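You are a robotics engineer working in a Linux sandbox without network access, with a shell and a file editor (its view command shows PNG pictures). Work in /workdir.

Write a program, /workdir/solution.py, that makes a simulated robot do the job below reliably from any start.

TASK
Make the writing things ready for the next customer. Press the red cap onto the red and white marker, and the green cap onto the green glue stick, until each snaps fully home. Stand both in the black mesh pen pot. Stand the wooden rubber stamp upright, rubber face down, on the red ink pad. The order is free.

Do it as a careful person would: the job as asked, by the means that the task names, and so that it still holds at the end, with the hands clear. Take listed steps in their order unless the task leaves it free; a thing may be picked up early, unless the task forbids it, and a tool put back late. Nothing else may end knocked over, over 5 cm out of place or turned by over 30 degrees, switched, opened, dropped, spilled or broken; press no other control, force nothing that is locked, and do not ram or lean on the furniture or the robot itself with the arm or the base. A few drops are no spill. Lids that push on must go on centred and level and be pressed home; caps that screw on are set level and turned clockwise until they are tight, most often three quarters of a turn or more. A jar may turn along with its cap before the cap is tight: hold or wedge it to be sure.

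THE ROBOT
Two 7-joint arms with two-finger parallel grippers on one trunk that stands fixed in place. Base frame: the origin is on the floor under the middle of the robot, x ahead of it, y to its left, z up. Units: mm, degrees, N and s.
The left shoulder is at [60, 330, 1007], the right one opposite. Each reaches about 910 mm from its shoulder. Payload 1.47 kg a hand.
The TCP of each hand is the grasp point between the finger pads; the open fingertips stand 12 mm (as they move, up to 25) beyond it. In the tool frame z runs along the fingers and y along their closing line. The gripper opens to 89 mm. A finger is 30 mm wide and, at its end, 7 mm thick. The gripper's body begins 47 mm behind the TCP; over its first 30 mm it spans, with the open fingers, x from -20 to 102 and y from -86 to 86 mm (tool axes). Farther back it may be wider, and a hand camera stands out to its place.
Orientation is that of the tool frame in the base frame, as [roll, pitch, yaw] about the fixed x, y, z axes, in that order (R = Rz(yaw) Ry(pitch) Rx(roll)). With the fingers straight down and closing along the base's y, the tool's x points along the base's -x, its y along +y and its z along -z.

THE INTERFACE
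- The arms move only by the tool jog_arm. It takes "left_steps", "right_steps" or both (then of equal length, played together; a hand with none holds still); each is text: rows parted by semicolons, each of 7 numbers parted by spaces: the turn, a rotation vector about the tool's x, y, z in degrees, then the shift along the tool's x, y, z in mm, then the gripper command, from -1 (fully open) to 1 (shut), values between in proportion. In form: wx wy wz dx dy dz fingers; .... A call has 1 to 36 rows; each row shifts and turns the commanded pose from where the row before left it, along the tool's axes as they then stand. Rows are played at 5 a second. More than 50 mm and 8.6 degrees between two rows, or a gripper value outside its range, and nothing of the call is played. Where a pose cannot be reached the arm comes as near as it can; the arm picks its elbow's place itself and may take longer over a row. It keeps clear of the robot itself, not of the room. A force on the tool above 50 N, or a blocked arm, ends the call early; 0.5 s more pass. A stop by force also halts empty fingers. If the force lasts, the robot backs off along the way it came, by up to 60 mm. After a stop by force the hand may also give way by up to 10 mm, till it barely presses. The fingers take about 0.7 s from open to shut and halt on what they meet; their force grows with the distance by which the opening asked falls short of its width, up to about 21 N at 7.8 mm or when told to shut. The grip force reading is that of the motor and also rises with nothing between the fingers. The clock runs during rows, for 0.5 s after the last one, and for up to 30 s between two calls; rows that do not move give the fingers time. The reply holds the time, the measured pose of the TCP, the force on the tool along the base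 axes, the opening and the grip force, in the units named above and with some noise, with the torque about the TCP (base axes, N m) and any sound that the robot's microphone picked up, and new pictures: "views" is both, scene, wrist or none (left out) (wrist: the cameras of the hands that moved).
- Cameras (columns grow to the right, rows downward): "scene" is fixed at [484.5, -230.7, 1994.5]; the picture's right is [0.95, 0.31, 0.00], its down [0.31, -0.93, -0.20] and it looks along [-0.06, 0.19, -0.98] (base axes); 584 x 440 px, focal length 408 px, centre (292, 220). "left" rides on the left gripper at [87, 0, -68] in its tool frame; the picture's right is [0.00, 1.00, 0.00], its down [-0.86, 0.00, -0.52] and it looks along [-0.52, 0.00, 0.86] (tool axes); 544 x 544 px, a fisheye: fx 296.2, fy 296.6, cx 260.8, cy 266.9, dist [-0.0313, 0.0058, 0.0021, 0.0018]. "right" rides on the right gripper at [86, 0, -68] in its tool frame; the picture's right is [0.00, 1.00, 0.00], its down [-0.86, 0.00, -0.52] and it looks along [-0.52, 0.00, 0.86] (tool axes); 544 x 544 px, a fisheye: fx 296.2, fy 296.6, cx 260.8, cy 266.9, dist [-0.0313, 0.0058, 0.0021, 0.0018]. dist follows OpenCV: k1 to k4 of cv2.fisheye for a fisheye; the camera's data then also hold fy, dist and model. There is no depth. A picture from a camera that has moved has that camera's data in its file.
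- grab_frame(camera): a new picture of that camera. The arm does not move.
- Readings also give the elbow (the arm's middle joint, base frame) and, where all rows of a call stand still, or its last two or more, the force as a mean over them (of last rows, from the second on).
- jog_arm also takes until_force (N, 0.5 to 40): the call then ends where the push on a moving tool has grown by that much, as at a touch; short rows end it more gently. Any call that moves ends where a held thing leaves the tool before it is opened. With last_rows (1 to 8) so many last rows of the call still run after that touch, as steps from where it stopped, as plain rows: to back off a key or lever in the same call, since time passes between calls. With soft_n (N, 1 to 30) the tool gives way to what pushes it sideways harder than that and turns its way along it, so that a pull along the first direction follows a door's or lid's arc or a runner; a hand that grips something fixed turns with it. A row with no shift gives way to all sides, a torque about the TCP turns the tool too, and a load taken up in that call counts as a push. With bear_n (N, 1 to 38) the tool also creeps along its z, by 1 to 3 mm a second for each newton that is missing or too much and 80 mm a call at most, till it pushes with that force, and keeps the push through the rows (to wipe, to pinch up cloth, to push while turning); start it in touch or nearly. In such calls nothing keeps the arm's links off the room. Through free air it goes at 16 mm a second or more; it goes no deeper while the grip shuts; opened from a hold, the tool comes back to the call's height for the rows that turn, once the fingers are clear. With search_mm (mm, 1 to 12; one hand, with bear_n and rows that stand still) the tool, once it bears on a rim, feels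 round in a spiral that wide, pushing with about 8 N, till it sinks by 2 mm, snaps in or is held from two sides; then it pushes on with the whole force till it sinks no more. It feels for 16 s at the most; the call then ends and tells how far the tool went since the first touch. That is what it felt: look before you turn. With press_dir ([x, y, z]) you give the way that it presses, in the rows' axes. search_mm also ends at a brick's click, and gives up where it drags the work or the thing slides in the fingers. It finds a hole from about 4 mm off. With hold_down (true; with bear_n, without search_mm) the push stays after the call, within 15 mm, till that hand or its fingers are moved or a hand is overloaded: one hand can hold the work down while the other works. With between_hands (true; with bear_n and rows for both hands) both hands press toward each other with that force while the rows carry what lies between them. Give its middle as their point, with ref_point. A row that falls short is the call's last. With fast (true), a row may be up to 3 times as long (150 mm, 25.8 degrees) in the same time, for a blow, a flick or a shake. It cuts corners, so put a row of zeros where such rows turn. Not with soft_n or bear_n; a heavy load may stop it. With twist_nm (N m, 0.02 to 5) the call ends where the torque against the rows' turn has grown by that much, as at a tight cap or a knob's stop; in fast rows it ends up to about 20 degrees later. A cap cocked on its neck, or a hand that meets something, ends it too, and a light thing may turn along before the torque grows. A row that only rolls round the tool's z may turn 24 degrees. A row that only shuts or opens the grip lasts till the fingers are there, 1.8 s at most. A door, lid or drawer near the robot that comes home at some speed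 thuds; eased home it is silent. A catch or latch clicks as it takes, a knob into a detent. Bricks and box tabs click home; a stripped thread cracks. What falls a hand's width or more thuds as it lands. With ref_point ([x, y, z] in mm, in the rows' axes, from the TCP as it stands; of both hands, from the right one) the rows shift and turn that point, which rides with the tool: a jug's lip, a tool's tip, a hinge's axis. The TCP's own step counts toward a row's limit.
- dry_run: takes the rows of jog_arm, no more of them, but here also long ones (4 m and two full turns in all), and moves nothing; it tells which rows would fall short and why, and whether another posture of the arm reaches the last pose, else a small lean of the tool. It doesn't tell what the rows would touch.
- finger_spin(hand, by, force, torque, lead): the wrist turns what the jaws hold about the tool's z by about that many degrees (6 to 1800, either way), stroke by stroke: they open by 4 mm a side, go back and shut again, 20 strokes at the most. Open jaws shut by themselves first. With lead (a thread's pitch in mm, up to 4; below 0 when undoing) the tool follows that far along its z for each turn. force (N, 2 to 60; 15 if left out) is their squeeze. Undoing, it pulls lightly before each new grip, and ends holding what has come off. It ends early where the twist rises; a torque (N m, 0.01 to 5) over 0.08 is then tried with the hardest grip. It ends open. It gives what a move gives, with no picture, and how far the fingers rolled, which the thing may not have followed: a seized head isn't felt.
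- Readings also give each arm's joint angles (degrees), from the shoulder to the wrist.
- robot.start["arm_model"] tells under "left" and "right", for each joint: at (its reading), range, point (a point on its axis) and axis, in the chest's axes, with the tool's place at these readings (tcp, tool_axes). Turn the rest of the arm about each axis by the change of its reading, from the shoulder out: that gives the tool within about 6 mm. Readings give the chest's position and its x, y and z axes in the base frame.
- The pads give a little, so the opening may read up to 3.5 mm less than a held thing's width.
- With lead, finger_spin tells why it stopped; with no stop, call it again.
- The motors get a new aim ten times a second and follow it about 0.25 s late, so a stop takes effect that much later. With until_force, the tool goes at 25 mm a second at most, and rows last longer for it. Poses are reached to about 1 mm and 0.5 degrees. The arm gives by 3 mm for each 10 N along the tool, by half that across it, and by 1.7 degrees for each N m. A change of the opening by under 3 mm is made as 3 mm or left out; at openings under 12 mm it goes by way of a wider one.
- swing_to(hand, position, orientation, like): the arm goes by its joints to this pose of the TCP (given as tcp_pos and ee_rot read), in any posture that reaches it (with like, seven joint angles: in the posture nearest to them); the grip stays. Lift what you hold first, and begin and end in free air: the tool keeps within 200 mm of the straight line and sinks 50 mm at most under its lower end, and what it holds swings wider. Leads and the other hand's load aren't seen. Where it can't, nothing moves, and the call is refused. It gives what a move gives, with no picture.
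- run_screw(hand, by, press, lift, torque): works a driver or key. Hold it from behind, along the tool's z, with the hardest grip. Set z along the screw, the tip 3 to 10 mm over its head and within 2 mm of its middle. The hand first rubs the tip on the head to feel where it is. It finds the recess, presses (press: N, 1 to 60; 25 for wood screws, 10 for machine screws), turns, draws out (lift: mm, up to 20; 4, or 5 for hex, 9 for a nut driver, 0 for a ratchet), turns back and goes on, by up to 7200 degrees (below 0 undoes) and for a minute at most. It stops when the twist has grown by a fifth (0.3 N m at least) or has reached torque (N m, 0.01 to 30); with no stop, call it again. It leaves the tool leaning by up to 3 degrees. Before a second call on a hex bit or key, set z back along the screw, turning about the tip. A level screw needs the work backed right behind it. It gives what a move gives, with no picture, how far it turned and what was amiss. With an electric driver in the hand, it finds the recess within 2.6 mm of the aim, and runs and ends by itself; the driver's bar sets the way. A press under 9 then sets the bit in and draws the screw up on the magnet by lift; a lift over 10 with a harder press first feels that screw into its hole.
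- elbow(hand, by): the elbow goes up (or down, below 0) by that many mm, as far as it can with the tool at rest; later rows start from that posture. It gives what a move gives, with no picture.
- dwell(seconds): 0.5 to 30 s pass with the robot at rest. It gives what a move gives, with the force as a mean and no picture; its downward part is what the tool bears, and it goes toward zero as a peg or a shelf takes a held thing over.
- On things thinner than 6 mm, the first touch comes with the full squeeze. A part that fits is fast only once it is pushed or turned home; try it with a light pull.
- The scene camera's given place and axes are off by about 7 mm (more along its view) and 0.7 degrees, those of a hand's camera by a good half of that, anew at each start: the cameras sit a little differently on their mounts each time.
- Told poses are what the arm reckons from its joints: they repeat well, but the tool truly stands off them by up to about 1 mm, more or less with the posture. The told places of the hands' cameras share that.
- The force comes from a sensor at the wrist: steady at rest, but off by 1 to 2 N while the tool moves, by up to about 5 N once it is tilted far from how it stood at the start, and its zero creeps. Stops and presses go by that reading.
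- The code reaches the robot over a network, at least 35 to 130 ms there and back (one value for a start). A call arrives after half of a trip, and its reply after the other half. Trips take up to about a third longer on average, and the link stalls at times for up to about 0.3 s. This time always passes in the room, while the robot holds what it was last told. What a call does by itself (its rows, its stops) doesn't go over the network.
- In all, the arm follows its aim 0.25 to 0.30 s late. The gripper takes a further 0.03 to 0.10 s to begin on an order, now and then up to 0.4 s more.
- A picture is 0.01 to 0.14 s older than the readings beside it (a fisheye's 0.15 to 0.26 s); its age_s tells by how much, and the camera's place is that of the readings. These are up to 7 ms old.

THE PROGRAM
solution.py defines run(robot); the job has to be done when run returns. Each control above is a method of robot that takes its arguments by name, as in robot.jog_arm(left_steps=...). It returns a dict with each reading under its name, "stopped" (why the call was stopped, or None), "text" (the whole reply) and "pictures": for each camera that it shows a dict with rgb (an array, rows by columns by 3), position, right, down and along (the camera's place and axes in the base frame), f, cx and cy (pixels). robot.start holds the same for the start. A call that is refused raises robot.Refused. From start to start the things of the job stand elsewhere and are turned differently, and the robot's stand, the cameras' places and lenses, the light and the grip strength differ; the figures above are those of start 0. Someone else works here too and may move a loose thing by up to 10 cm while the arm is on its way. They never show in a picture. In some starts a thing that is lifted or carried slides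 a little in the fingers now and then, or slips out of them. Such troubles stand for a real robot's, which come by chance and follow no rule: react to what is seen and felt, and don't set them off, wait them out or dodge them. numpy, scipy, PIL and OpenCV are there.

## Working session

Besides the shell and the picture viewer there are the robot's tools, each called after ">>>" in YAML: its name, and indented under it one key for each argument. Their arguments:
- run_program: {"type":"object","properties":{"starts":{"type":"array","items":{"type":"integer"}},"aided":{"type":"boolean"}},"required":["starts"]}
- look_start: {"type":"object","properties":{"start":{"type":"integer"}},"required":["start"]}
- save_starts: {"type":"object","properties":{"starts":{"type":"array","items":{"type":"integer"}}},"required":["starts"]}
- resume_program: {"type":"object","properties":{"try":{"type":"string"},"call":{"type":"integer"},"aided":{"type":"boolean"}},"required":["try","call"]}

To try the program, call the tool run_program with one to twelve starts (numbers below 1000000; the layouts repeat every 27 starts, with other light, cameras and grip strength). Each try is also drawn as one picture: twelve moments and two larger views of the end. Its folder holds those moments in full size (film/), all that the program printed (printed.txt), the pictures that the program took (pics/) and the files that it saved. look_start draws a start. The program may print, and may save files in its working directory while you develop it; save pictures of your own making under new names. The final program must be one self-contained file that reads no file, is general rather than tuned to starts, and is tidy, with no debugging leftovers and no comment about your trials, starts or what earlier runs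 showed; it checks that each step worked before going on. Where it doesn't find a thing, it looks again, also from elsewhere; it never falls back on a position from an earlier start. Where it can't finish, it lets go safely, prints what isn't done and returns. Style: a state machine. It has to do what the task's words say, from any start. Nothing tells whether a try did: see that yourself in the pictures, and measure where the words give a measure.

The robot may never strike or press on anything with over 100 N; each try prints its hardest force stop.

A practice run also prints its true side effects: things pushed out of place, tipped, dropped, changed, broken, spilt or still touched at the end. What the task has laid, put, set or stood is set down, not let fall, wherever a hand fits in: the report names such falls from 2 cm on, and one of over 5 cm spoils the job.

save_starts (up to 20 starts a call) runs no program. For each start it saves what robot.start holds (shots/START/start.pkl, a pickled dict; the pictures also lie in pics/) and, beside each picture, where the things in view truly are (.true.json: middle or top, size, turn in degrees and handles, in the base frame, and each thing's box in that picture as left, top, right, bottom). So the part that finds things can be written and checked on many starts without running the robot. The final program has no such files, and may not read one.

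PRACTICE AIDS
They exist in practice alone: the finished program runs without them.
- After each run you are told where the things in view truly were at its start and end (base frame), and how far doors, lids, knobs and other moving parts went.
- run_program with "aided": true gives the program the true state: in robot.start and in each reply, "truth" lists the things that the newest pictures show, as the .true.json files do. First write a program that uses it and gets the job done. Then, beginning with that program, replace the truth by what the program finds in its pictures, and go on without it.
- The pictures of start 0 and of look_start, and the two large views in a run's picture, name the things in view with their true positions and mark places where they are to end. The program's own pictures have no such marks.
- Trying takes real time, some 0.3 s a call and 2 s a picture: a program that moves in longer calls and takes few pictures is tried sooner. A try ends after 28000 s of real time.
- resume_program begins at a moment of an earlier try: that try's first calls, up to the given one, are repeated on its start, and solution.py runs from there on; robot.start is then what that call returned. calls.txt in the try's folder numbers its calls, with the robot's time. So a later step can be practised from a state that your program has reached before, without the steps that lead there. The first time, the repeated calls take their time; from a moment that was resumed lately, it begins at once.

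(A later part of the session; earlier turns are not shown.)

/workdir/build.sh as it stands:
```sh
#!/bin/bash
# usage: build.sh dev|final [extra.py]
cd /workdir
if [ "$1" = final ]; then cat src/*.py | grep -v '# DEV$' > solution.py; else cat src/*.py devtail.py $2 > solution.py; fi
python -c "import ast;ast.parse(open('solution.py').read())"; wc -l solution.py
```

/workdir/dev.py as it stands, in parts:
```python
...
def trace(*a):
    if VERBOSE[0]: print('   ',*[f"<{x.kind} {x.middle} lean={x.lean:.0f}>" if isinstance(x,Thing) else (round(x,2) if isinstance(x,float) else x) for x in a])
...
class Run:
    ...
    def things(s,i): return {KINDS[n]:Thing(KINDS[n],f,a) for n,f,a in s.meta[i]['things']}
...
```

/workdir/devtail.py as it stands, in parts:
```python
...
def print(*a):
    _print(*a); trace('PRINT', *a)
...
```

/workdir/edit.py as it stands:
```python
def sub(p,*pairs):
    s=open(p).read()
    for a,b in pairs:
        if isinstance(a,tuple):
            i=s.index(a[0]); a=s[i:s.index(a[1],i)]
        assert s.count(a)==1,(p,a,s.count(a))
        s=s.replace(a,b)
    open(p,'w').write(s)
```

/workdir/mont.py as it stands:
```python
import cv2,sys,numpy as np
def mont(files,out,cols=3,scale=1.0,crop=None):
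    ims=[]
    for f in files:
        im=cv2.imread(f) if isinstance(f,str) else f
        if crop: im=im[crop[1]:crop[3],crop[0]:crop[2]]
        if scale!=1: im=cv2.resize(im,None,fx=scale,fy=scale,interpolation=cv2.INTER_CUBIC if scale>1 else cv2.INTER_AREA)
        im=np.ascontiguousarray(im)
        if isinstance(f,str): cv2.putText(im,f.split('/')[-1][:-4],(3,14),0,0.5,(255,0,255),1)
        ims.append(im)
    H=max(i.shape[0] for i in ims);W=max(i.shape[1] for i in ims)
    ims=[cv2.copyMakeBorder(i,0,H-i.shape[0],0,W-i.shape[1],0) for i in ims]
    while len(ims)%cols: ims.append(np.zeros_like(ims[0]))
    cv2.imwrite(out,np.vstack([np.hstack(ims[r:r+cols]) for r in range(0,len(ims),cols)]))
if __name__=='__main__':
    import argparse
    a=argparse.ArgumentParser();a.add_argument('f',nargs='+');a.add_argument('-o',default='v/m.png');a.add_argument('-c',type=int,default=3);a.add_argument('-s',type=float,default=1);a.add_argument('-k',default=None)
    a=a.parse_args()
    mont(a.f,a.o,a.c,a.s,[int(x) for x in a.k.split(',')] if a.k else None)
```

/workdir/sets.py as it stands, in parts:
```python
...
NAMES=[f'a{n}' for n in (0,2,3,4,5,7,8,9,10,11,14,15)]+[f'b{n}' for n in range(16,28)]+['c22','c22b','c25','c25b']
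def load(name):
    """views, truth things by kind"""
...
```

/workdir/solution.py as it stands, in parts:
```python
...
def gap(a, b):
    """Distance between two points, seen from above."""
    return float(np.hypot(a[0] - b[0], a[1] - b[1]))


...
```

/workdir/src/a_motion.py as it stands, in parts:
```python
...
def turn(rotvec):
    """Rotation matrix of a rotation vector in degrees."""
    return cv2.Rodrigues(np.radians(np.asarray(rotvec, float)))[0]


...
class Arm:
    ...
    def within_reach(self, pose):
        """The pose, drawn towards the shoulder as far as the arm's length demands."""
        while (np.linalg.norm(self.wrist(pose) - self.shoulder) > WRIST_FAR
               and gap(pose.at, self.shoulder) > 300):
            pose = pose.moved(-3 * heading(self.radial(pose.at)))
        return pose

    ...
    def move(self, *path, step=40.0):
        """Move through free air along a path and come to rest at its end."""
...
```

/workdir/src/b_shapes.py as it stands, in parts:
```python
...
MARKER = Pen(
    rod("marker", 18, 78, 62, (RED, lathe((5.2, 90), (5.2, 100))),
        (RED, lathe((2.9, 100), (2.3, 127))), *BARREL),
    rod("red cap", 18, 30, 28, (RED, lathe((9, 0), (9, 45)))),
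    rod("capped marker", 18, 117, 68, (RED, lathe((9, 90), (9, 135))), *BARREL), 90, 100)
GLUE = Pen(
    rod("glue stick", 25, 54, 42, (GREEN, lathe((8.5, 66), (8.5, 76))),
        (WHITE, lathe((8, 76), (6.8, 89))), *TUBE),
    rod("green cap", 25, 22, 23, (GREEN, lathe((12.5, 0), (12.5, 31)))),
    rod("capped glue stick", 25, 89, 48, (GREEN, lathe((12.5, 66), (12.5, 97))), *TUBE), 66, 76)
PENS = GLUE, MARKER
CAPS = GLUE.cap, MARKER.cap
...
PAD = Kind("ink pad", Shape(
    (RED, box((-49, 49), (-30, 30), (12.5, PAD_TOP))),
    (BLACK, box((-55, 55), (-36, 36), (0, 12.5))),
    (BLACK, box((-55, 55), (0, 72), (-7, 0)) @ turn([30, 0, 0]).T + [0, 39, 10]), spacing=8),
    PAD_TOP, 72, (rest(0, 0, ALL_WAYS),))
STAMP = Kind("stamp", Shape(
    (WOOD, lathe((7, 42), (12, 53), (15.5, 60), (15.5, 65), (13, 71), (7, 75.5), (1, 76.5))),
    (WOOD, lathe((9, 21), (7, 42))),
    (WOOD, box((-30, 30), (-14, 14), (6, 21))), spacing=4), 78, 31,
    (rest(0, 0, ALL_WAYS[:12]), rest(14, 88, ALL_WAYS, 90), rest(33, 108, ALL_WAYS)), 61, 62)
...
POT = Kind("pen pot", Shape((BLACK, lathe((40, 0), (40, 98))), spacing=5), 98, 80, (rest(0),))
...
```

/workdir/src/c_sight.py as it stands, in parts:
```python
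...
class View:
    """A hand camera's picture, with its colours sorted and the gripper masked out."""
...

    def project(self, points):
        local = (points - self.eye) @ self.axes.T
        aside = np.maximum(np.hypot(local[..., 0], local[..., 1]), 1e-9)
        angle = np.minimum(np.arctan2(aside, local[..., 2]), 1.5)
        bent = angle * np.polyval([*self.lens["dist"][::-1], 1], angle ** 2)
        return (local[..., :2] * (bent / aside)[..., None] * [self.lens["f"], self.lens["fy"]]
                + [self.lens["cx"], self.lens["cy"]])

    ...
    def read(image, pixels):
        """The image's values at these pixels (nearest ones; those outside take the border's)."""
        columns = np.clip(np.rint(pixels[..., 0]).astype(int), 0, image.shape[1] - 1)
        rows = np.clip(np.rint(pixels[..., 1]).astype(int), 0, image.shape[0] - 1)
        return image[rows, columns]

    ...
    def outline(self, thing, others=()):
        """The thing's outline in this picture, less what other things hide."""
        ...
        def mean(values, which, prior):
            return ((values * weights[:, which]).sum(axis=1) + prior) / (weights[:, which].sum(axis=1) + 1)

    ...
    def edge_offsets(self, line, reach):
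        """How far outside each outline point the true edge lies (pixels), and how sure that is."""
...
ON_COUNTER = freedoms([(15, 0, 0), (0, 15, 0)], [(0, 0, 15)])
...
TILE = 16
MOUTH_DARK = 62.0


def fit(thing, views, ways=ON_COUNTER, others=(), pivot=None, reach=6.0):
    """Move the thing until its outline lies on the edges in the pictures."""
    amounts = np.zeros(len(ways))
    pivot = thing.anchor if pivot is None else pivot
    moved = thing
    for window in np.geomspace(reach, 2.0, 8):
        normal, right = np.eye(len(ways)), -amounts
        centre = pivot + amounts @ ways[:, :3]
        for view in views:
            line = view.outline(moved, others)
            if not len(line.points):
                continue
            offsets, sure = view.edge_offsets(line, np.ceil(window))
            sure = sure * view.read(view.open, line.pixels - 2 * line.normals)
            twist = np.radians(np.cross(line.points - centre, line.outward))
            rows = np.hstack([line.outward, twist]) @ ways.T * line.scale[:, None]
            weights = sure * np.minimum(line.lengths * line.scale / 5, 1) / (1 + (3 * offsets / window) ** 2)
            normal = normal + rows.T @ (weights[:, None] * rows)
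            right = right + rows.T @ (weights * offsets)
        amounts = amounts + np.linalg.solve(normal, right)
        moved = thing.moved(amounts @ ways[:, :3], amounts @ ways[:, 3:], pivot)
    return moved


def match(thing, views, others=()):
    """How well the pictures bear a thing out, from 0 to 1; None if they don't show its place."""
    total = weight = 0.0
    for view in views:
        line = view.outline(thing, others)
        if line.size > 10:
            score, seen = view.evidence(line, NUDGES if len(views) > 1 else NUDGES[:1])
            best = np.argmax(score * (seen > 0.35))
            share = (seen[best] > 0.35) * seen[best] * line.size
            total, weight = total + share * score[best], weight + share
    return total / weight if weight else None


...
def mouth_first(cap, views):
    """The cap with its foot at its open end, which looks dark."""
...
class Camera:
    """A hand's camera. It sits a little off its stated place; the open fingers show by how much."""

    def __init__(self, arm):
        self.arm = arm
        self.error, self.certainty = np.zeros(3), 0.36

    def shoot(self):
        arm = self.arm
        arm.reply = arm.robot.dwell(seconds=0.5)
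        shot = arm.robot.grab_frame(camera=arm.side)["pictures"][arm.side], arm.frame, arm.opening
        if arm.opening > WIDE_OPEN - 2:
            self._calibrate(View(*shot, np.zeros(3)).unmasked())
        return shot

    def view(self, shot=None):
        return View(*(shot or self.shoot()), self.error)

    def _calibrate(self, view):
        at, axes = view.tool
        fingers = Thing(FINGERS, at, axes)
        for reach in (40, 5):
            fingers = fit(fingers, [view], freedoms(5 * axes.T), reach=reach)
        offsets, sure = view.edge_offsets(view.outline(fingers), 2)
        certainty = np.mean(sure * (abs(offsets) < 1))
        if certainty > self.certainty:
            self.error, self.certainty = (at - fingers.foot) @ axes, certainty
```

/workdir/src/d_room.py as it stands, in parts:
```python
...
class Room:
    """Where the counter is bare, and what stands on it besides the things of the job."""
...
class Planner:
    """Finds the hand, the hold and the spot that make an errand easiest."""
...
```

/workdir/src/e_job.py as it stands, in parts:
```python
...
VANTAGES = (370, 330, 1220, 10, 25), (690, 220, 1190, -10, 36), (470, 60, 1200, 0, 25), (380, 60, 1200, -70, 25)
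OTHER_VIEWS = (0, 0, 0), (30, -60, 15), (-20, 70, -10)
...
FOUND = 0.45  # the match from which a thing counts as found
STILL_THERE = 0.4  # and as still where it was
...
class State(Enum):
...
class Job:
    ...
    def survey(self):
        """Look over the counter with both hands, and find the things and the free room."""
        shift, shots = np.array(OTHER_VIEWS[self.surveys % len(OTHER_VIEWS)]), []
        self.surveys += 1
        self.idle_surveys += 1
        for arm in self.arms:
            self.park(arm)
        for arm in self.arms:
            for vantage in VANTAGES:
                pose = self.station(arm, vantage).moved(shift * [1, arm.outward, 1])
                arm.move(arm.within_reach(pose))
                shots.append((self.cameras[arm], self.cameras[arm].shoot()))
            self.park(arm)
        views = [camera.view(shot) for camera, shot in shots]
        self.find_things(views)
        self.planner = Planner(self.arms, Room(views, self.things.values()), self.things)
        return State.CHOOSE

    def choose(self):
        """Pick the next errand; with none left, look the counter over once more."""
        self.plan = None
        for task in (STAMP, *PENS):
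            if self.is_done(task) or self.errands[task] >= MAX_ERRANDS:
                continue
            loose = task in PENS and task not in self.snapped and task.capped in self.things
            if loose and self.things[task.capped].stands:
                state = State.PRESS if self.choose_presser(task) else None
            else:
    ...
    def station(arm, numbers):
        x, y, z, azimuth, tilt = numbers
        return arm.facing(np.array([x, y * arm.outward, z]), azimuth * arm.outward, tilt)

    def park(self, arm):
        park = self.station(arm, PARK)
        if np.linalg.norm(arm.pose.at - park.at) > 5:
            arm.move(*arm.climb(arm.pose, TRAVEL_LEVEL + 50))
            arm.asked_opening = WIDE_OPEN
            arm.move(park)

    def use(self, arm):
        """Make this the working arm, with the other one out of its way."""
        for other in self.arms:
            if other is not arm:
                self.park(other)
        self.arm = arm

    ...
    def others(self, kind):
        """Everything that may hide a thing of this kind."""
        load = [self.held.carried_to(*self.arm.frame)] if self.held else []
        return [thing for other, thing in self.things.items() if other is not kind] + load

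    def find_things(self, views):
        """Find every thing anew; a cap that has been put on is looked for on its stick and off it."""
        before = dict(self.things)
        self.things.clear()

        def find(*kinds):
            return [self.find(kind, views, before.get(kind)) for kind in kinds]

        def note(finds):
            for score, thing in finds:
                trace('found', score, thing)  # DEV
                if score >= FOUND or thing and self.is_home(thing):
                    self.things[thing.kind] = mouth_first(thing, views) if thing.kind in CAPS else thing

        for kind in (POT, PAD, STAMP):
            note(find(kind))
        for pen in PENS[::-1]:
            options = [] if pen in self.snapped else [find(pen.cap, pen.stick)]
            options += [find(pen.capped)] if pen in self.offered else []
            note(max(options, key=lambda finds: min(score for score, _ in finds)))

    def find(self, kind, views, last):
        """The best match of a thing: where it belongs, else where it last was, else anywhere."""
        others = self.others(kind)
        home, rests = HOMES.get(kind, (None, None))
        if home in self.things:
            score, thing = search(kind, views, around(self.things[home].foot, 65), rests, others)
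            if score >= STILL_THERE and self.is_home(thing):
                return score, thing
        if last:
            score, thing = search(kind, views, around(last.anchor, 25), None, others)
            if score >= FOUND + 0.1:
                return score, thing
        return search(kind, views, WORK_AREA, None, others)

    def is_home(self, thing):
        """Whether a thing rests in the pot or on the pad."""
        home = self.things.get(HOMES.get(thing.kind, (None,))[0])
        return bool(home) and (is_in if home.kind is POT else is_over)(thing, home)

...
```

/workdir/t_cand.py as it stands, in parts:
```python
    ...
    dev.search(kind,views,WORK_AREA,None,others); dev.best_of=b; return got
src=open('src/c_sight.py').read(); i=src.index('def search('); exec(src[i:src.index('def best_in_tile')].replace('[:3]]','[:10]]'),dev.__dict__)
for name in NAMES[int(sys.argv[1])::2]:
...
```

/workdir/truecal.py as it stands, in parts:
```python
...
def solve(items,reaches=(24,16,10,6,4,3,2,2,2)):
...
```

View /workdir/v/m.png

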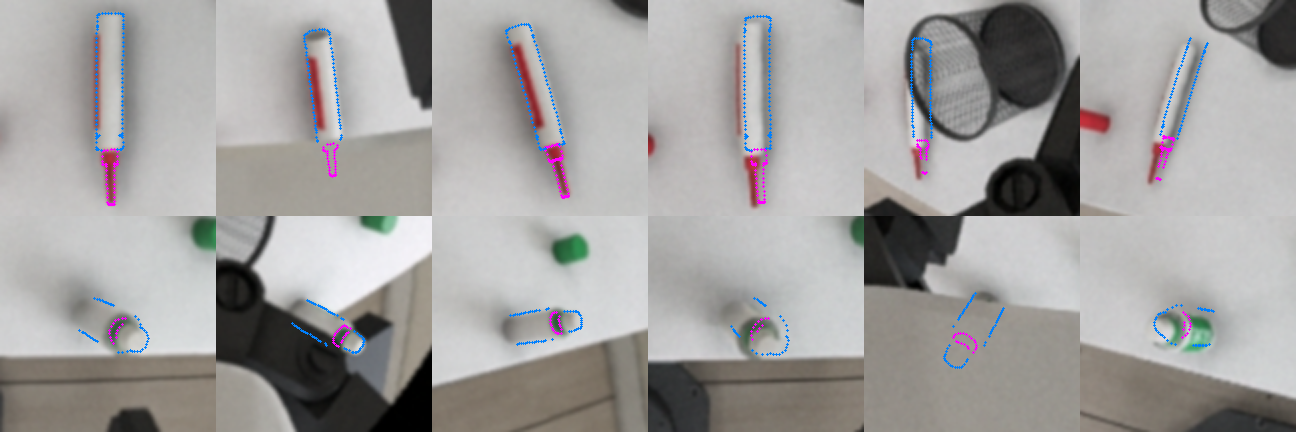

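```bash
cd /workdir && python - <<'E'
from edit import sub
sub('src/c_sight.py',
('''    def project(self, points):''','''    def turned(self, rotvec):
        """The same picture, had the camera been turned about the TCP (in the tool's axes)."""
        view, (at, axes) = copy.copy(self), self.tool
        spin = turn(axes @ rotvec)
        view.eye, view.axes = at + spin @ (self.eye - at), self.axes @ spin.T
        return view

    def project(self, points):'''),
(("def fit(thing","def match("),'''def edge_equations(view, thing, others, pivot, window):
    """How a shift and a turn about the pivot move each outline point, where its edge lies, and a weight."""
    line = view.outline(thing, others)
    if not line.size:
        return np.zeros((0, 6)), np.zeros(0), np.zeros(0)
    offsets, sure = view.edge_offsets(line, np.ceil(window))
    sure = sure * view.read(view.open, line.pixels - 2 * line.normals)
    twist = np.radians(np.cross(line.points - pivot, line.outward))
    weights = sure * np.minimum(line.lengths * line.scale / 5, 1) / (1 + (3 * offsets / window) ** 2)
    return np.hstack([line.outward, twist]) * line.scale[:, None], offsets, weights


def refine(amounts, equations):
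    """The least-squares step for these equations, with the amounts drawn towards zero."""
    normal = sum((rows.T @ (weights[:, None] * rows) for rows, _, weights in equations), np.eye(len(amounts)))
    right = sum((rows.T @ (weights * offsets) for rows, offsets, weights in equations), -amounts)
    return amounts + np.linalg.solve(normal, right)


def fit(thing, views, ways=ON_COUNTER, others=(), reach=6.0):
    """Move the thing until its outline lies on the edges in the pictures."""
    amounts, moved = np.zeros(len(ways)), thing
    for window in np.geomspace(reach, 2.0, 8):
        equations = [edge_equations(view, moved, others, moved.anchor, window) for view in views]
        amounts = refine(amounts, [(rows @ ways.T, *rest) for rows, *rest in equations])
        moved = thing.moved(amounts @ ways[:, :3], amounts @ ways[:, 3:], thing.anchor)
    return moved


def align(views_of_cameras, things):
    """The small turn of each camera with which all pictures agree on where these things are."""
    amounts = np.zeros((len(views_of_cameras) + len(things), 3))
    for window in np.geomspace(10, 3, 8):
        moved = [thing.moved(part @ ON_COUNTER[:, :3], part @ ON_COUNTER[:, 3:], thing.anchor)
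                 for thing, part in zip(things, amounts[len(views_of_cameras):])]
        equations = []
        for c, views in enumerate(views_of_cameras):
            for view, (t, thing) in itertools.product(views, enumerate(moved)):
                (at, axes), others = view.tool, moved[:t] + moved[t + 1:]
                rows, *rest = edge_equations(view.turned(MOUNT_PLAY * amounts[c]), thing, others, thing.anchor, window)
                twist = rows[:, 3:] + np.radians(np.cross(thing.anchor - at, rows[:, :3]))
                joint = np.zeros((len(rows), *amounts.shape))
                joint[:, c], joint[:, len(views_of_cameras) + t] = -MOUNT_PLAY * twist @ axes, rows @ ON_COUNTER.T
                equations.append((joint.reshape(-1, amounts.size), *rest))
        amounts = refine(amounts.ravel(), equations).reshape(-1, 3)
    return MOUNT_PLAY * amounts[:len(views_of_cameras)]


'''),
("MOUTH_DARK = ","MOUNT_PLAY = 0.15\nMOUTH_DARK = "))
E
cat > t.py <<'E'
from sets import *
import dev
tot=[]
for name in NAMES[:24]:
    V,T=load(name); row=[]
    big=[fit(T[k],V) for k in (POT,PAD,STAMP)]
    res=[]
    for mp in (0,0.05,0.15,0.4):
        dev.MOUNT_PLAY=mp
        w=align([V[:3],V[3:]],big) if mp else np.zeros((2,3)); W=[v.turned(w[i//3]) for i,v in enumerate(V)]
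        ks=(MARKER.stick,GLUE.stick,MARKER.cap,GLUE.cap,PAD,STAMP,POT); F=[fit(T[k],W) for k in ks]
        res.append([match(F[0],W),match(F[1],W),match(F[2],W),np.mean([gap(f.middle,T[k].middle) for f,k in zip(F,ks)])])
        if mp==.15: ww=w
    print(name,np.array(res).T.ravel(),ww.ravel()); tot.append(res)
print(np.mean(tot,0)); print(np.min(tot,0)); print(np.max(tot,0))
E
python t.py
```

```text
a0 [0.81 0.8  0.8  0.81 0.78 0.74 0.75 0.78 0.84 0.85 0.89 0.9  1.91 1.34 0.9  1.2 ] [-0.03  0.28 -0.07 -0.01  0.44  0.31]
a2 [0.82 0.86 0.84 0.85 0.73 0.73 0.73 0.74 0.93 0.92 0.92 0.94 1.49 0.92 0.67 0.64] [-0.12 -0.19 -0.11  0.01  0.53 -0.25]
a3 [0.68 0.81 0.83 0.83 0.75 0.85 0.88 0.88 0.85 0.89 0.92 0.93 1.59 0.85 0.71 0.62] [ 0.36  0.1   0.38 -0.48  0.03 -0.15]
a4 [0.8  0.84 0.83 0.84 0.75 0.91 0.83 0.85 0.95 0.96 0.97 0.96 1.17 1.24 1.11 1.02] [ 0.22 -0.02 -0.08 -0.15 -0.16 -0.09]
a5 [0.84 0.86 0.83 0.83 0.85 0.85 0.9  0.88 0.81 0.81 0.87 0.89 3.14 2.6  0.87 0.8 ] [ 0.1   0.15 -0.26 -0.01  0.75  0.03]
a7 [0.8  0.78 0.79 0.79 0.92 0.95 0.95 0.96 0.87 0.89 0.89 0.87 0.88 0.66 0.8  0.9 ] [ 0.13 -0.   -0.24 -0.21  0.09 -0.18]
a8 [0.73 0.74 0.76 0.76 0.79 0.84 0.83 0.83 0.79 0.82 0.84 0.86 1.95 1.45 0.59 0.75] [ 0.17  0.45 -0.04 -0.08  0.28 -0.16]
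a9 [0.74 0.77 0.77 0.77 0.79 0.84 0.82 0.8  0.81 0.87 0.88 0.88 1.32 1.3  1.3  1.32] [-0.3   0.04  0.13  0.02  0.42  0.03]
a10 [0.77 0.74 0.74 0.76 0.84 0.86 0.85 0.85 0.91 0.95 0.93 0.93 2.05 1.78 1.83 1.9 ] [-0.12  0.11  0.18  0.06  0.19 -0.31]
a11 [0.79 0.8  0.8  0.79 0.8  0.84 0.82 0.82 0.87 0.9  0.89 0.91 1.77 1.68 1.75 1.86] [-0.02 -0.04  0.26  0.05  0.12  0.07]
a14 [0.74 0.77 0.79 0.78 0.88 0.91 0.91 0.89 0.78 0.82 0.83 0.83 1.36 0.98 1.45 2.14] [-0.41  0.13 -0.06 -0.26  0.34 -0.32]
a15 [0.79 0.83 0.82 0.81 0.85 0.86 0.86 0.85 0.87 0.89 0.85 0.88 1.02 0.86 0.84 0.97] [ 0.   -0.01  0.01  0.28  0.21  0.36]
b16 [0.86 0.86 0.83 0.82 0.89 0.9  0.9  0.89 0.9  0.88 0.88 0.89 1.14 0.82 1.47 1.98] [-0.03  0.48  0.31 -0.    0.21  0.24]
b17 [0.72 0.77 0.79 0.78 0.77 0.76 0.78 0.79 0.86 0.89 0.9  0.89 1.93 1.4  0.36 0.48] [ 0.15 -0.32  0.07  0.02 -0.37 -0.14]
b18 [0.83 0.84 0.85 0.85 0.79 0.89 0.89 0.89 0.94 0.94 0.92 0.91 2.48 2.35 1.39 0.95] [ 0.22 -0.3  -0.19 -0.31 -0.4  -0.09]
b19 [0.53 0.82 0.81 0.82 0.54 0.8  0.8  0.8  0.79 0.93 0.94 0.95 3.13 2.38 1.53 1.45] [ 0.04 -0.35  0.24 -0.87  0.2  -0.15]
b20 [0.8  0.8  0.81 0.82 0.79 0.81 0.82 0.83 0.91 0.93 0.95 0.95 1.98 1.62 0.86 0.72] [-0.02 -0.18  0.09  0.1  -0.23  0.07]
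b21 [0.87 0.88 0.87 0.87 0.87 0.96 0.98 0.92 0.92 0.94 0.96 0.97 1.92 1.71 1.66 1.68] [-0.04 -0.16  0.32 -0.24  0.19 -0.12]
b22 [0.69 0.73 0.74 0.73 0.74 0.74 0.75 0.75 0.87 0.91 0.92 0.92 1.59 1.39 0.99 0.86] [ 0.18  0.29 -0.11 -0.05 -0.05 -0.01]
b23 [0.84 0.85 0.84 0.84 0.87 0.91 0.94 0.94 0.95 0.96 0.95 0.94 1.76 1.34 0.85 0.71] [ 0.06 -0.09  0.19  0.07 -0.13 -0.06]
b24 [0.78 0.82 0.8  0.8  0.75 0.73 0.77 0.75 0.81 0.86 0.85 0.85 1.68 1.17 1.   0.98] [ 0.08  0.09 -0.36  0.35 -0.01 -0.16]
b25 [0.87 0.87 0.86 0.86 0.81 0.85 0.86 0.87 0.92 0.92 0.89 0.94 1.2  1.04 1.14 1.18] [-0.1   0.04 -0.02  0.28  0.12 -0.2 ]
b26 [0.77 0.82 0.81 0.81 0.93 0.92 0.89 0.9  0.9  0.96 0.95 0.95 1.94 1.14 0.52 0.56] [-0.16  0.1  -0.14 -0.36  0.22  0.39]
b27 [0.86 0.88 0.88 0.88 0.88 0.83 0.89 0.89 0.89 0.92 0.96 0.95 1.48 0.9  0.43 0.61] [ 0.17  0.35  0.09  0.24 -0.24  0.23]
[[0.78 0.81 0.87 1.74]
 [0.81 0.85 0.9  1.37]
 [0.81 0.85 0.91 1.04]
 [0.81 0.85 0.91 1.1 ]]
[[0.53 0.54 0.78 0.88]
 [0.73 0.73 0.81 0.66]
 [0.74 0.73 0.83 0.36]
 [0.73 0.74 0.83 0.48]]
[[0.87 0.93 0.95 3.14]
 [0.88 0.96 0.96 2.6 ]
 [0.88 0.98 0.97 1.83]
 [0.88 0.96 0.97 2.14]]
```

```bash
cd /workdir && python - <<'E'
from edit import sub
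sub('src/c_sight.py',
('''    """A hand's camera. It sits a little off its stated place; the open fingers show by how much."""''',
 '''    """A hand's camera. It sits a little shifted and turned on its mount; the open fingers show the shift."""'''),
("        self.error, self.certainty = np.zeros(3), 0.36\n","        self.error, self.certainty = np.zeros(3), 0.36\n        self.twist = np.zeros(3)\n"),
("return View(*(shot or self.shoot()), self.error)","return View(*(shot or self.shoot()), self.error).turned(self.twist)"))
sub('src/e_job.py',
(("        shift, shots = np.array(OTHER_VIEWS","        return State.CHOOSE\n\n    def choose(self)"),'''        for arm in self.arms:
            self.park(arm)
        tours = {self.cameras[arm]: self.tour(arm) for arm in self.arms}
        self.surveys += 1
        self.idle_surveys += 1
        before, self.things = self.things, {}

        views = [[camera.view(shot) for shot in shots] for camera, shots in tours.items()]
        for kind in (POT, PAD, STAMP):
            self.find_one_of([(kind,)], sum(views, []), before)
        for camera, twist in zip(tours, align(views, list(self.things.values()))):
            camera.twist += twist
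            trace('camera', camera.error, (camera.twist * 100).round(), camera.certainty)  # DEV

        views = [camera.view(shot) for camera, shots in tours.items() for shot in shots]
        for kind, thing in self.things.items():
            self.things[kind] = fit(thing, views, others=self.others(kind))
        for pen in PENS[::-1]:
            apart = [] if pen in self.snapped else [(pen.cap, pen.stick)]
            self.find_one_of(apart + [(pen.capped,)] * (pen in self.offered), views, before)
        self.planner = Planner(self.arms, Room(views, self.things.values()), self.things)
'''),
('''    def use(self, arm):''','''    def tour(self, arm):
        """Take a picture from each vantage; these shift from one survey to the next."""
        shift, shots = np.array(OTHER_VIEWS[self.surveys % len(OTHER_VIEWS)]) * [1, arm.outward, 1], []
        for vantage in VANTAGES:
            arm.move(arm.within_reach(self.station(arm, vantage).moved(shift)))
            shots.append(self.cameras[arm].shoot())
        self.park(arm)
        return shots

    def use(self, arm):'''),
(("    def find_things(self","    def find(self, kind"),'''    def find_one_of(self, groups, views, before):
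        """Of these groups of kinds, take the one that the pictures bear out best, and note its things."""
        options = [[self.find(kind, views, before.get(kind)) for kind in group] for group in groups]
        trace('options', [[round(float(score), 2) for score, _ in finds] for finds in options])  # DEV
        for score, thing in max(options, key=lambda finds: min(score for score, _ in finds)):
            trace('found', score, thing)  # DEV
            if score >= FOUND:
                self.things[thing.kind] = mouth_first(thing, views) if thing.kind in CAPS else thing

'''),
("            if score >= STILL_THERE and self.is_home(thing):","            if score >= FOUND and self.is_home(thing):"),
("< 0.08:\n            return","< 0.05:\n            return"))
E
./build.sh dev
```

```text
1686 solution.py
```

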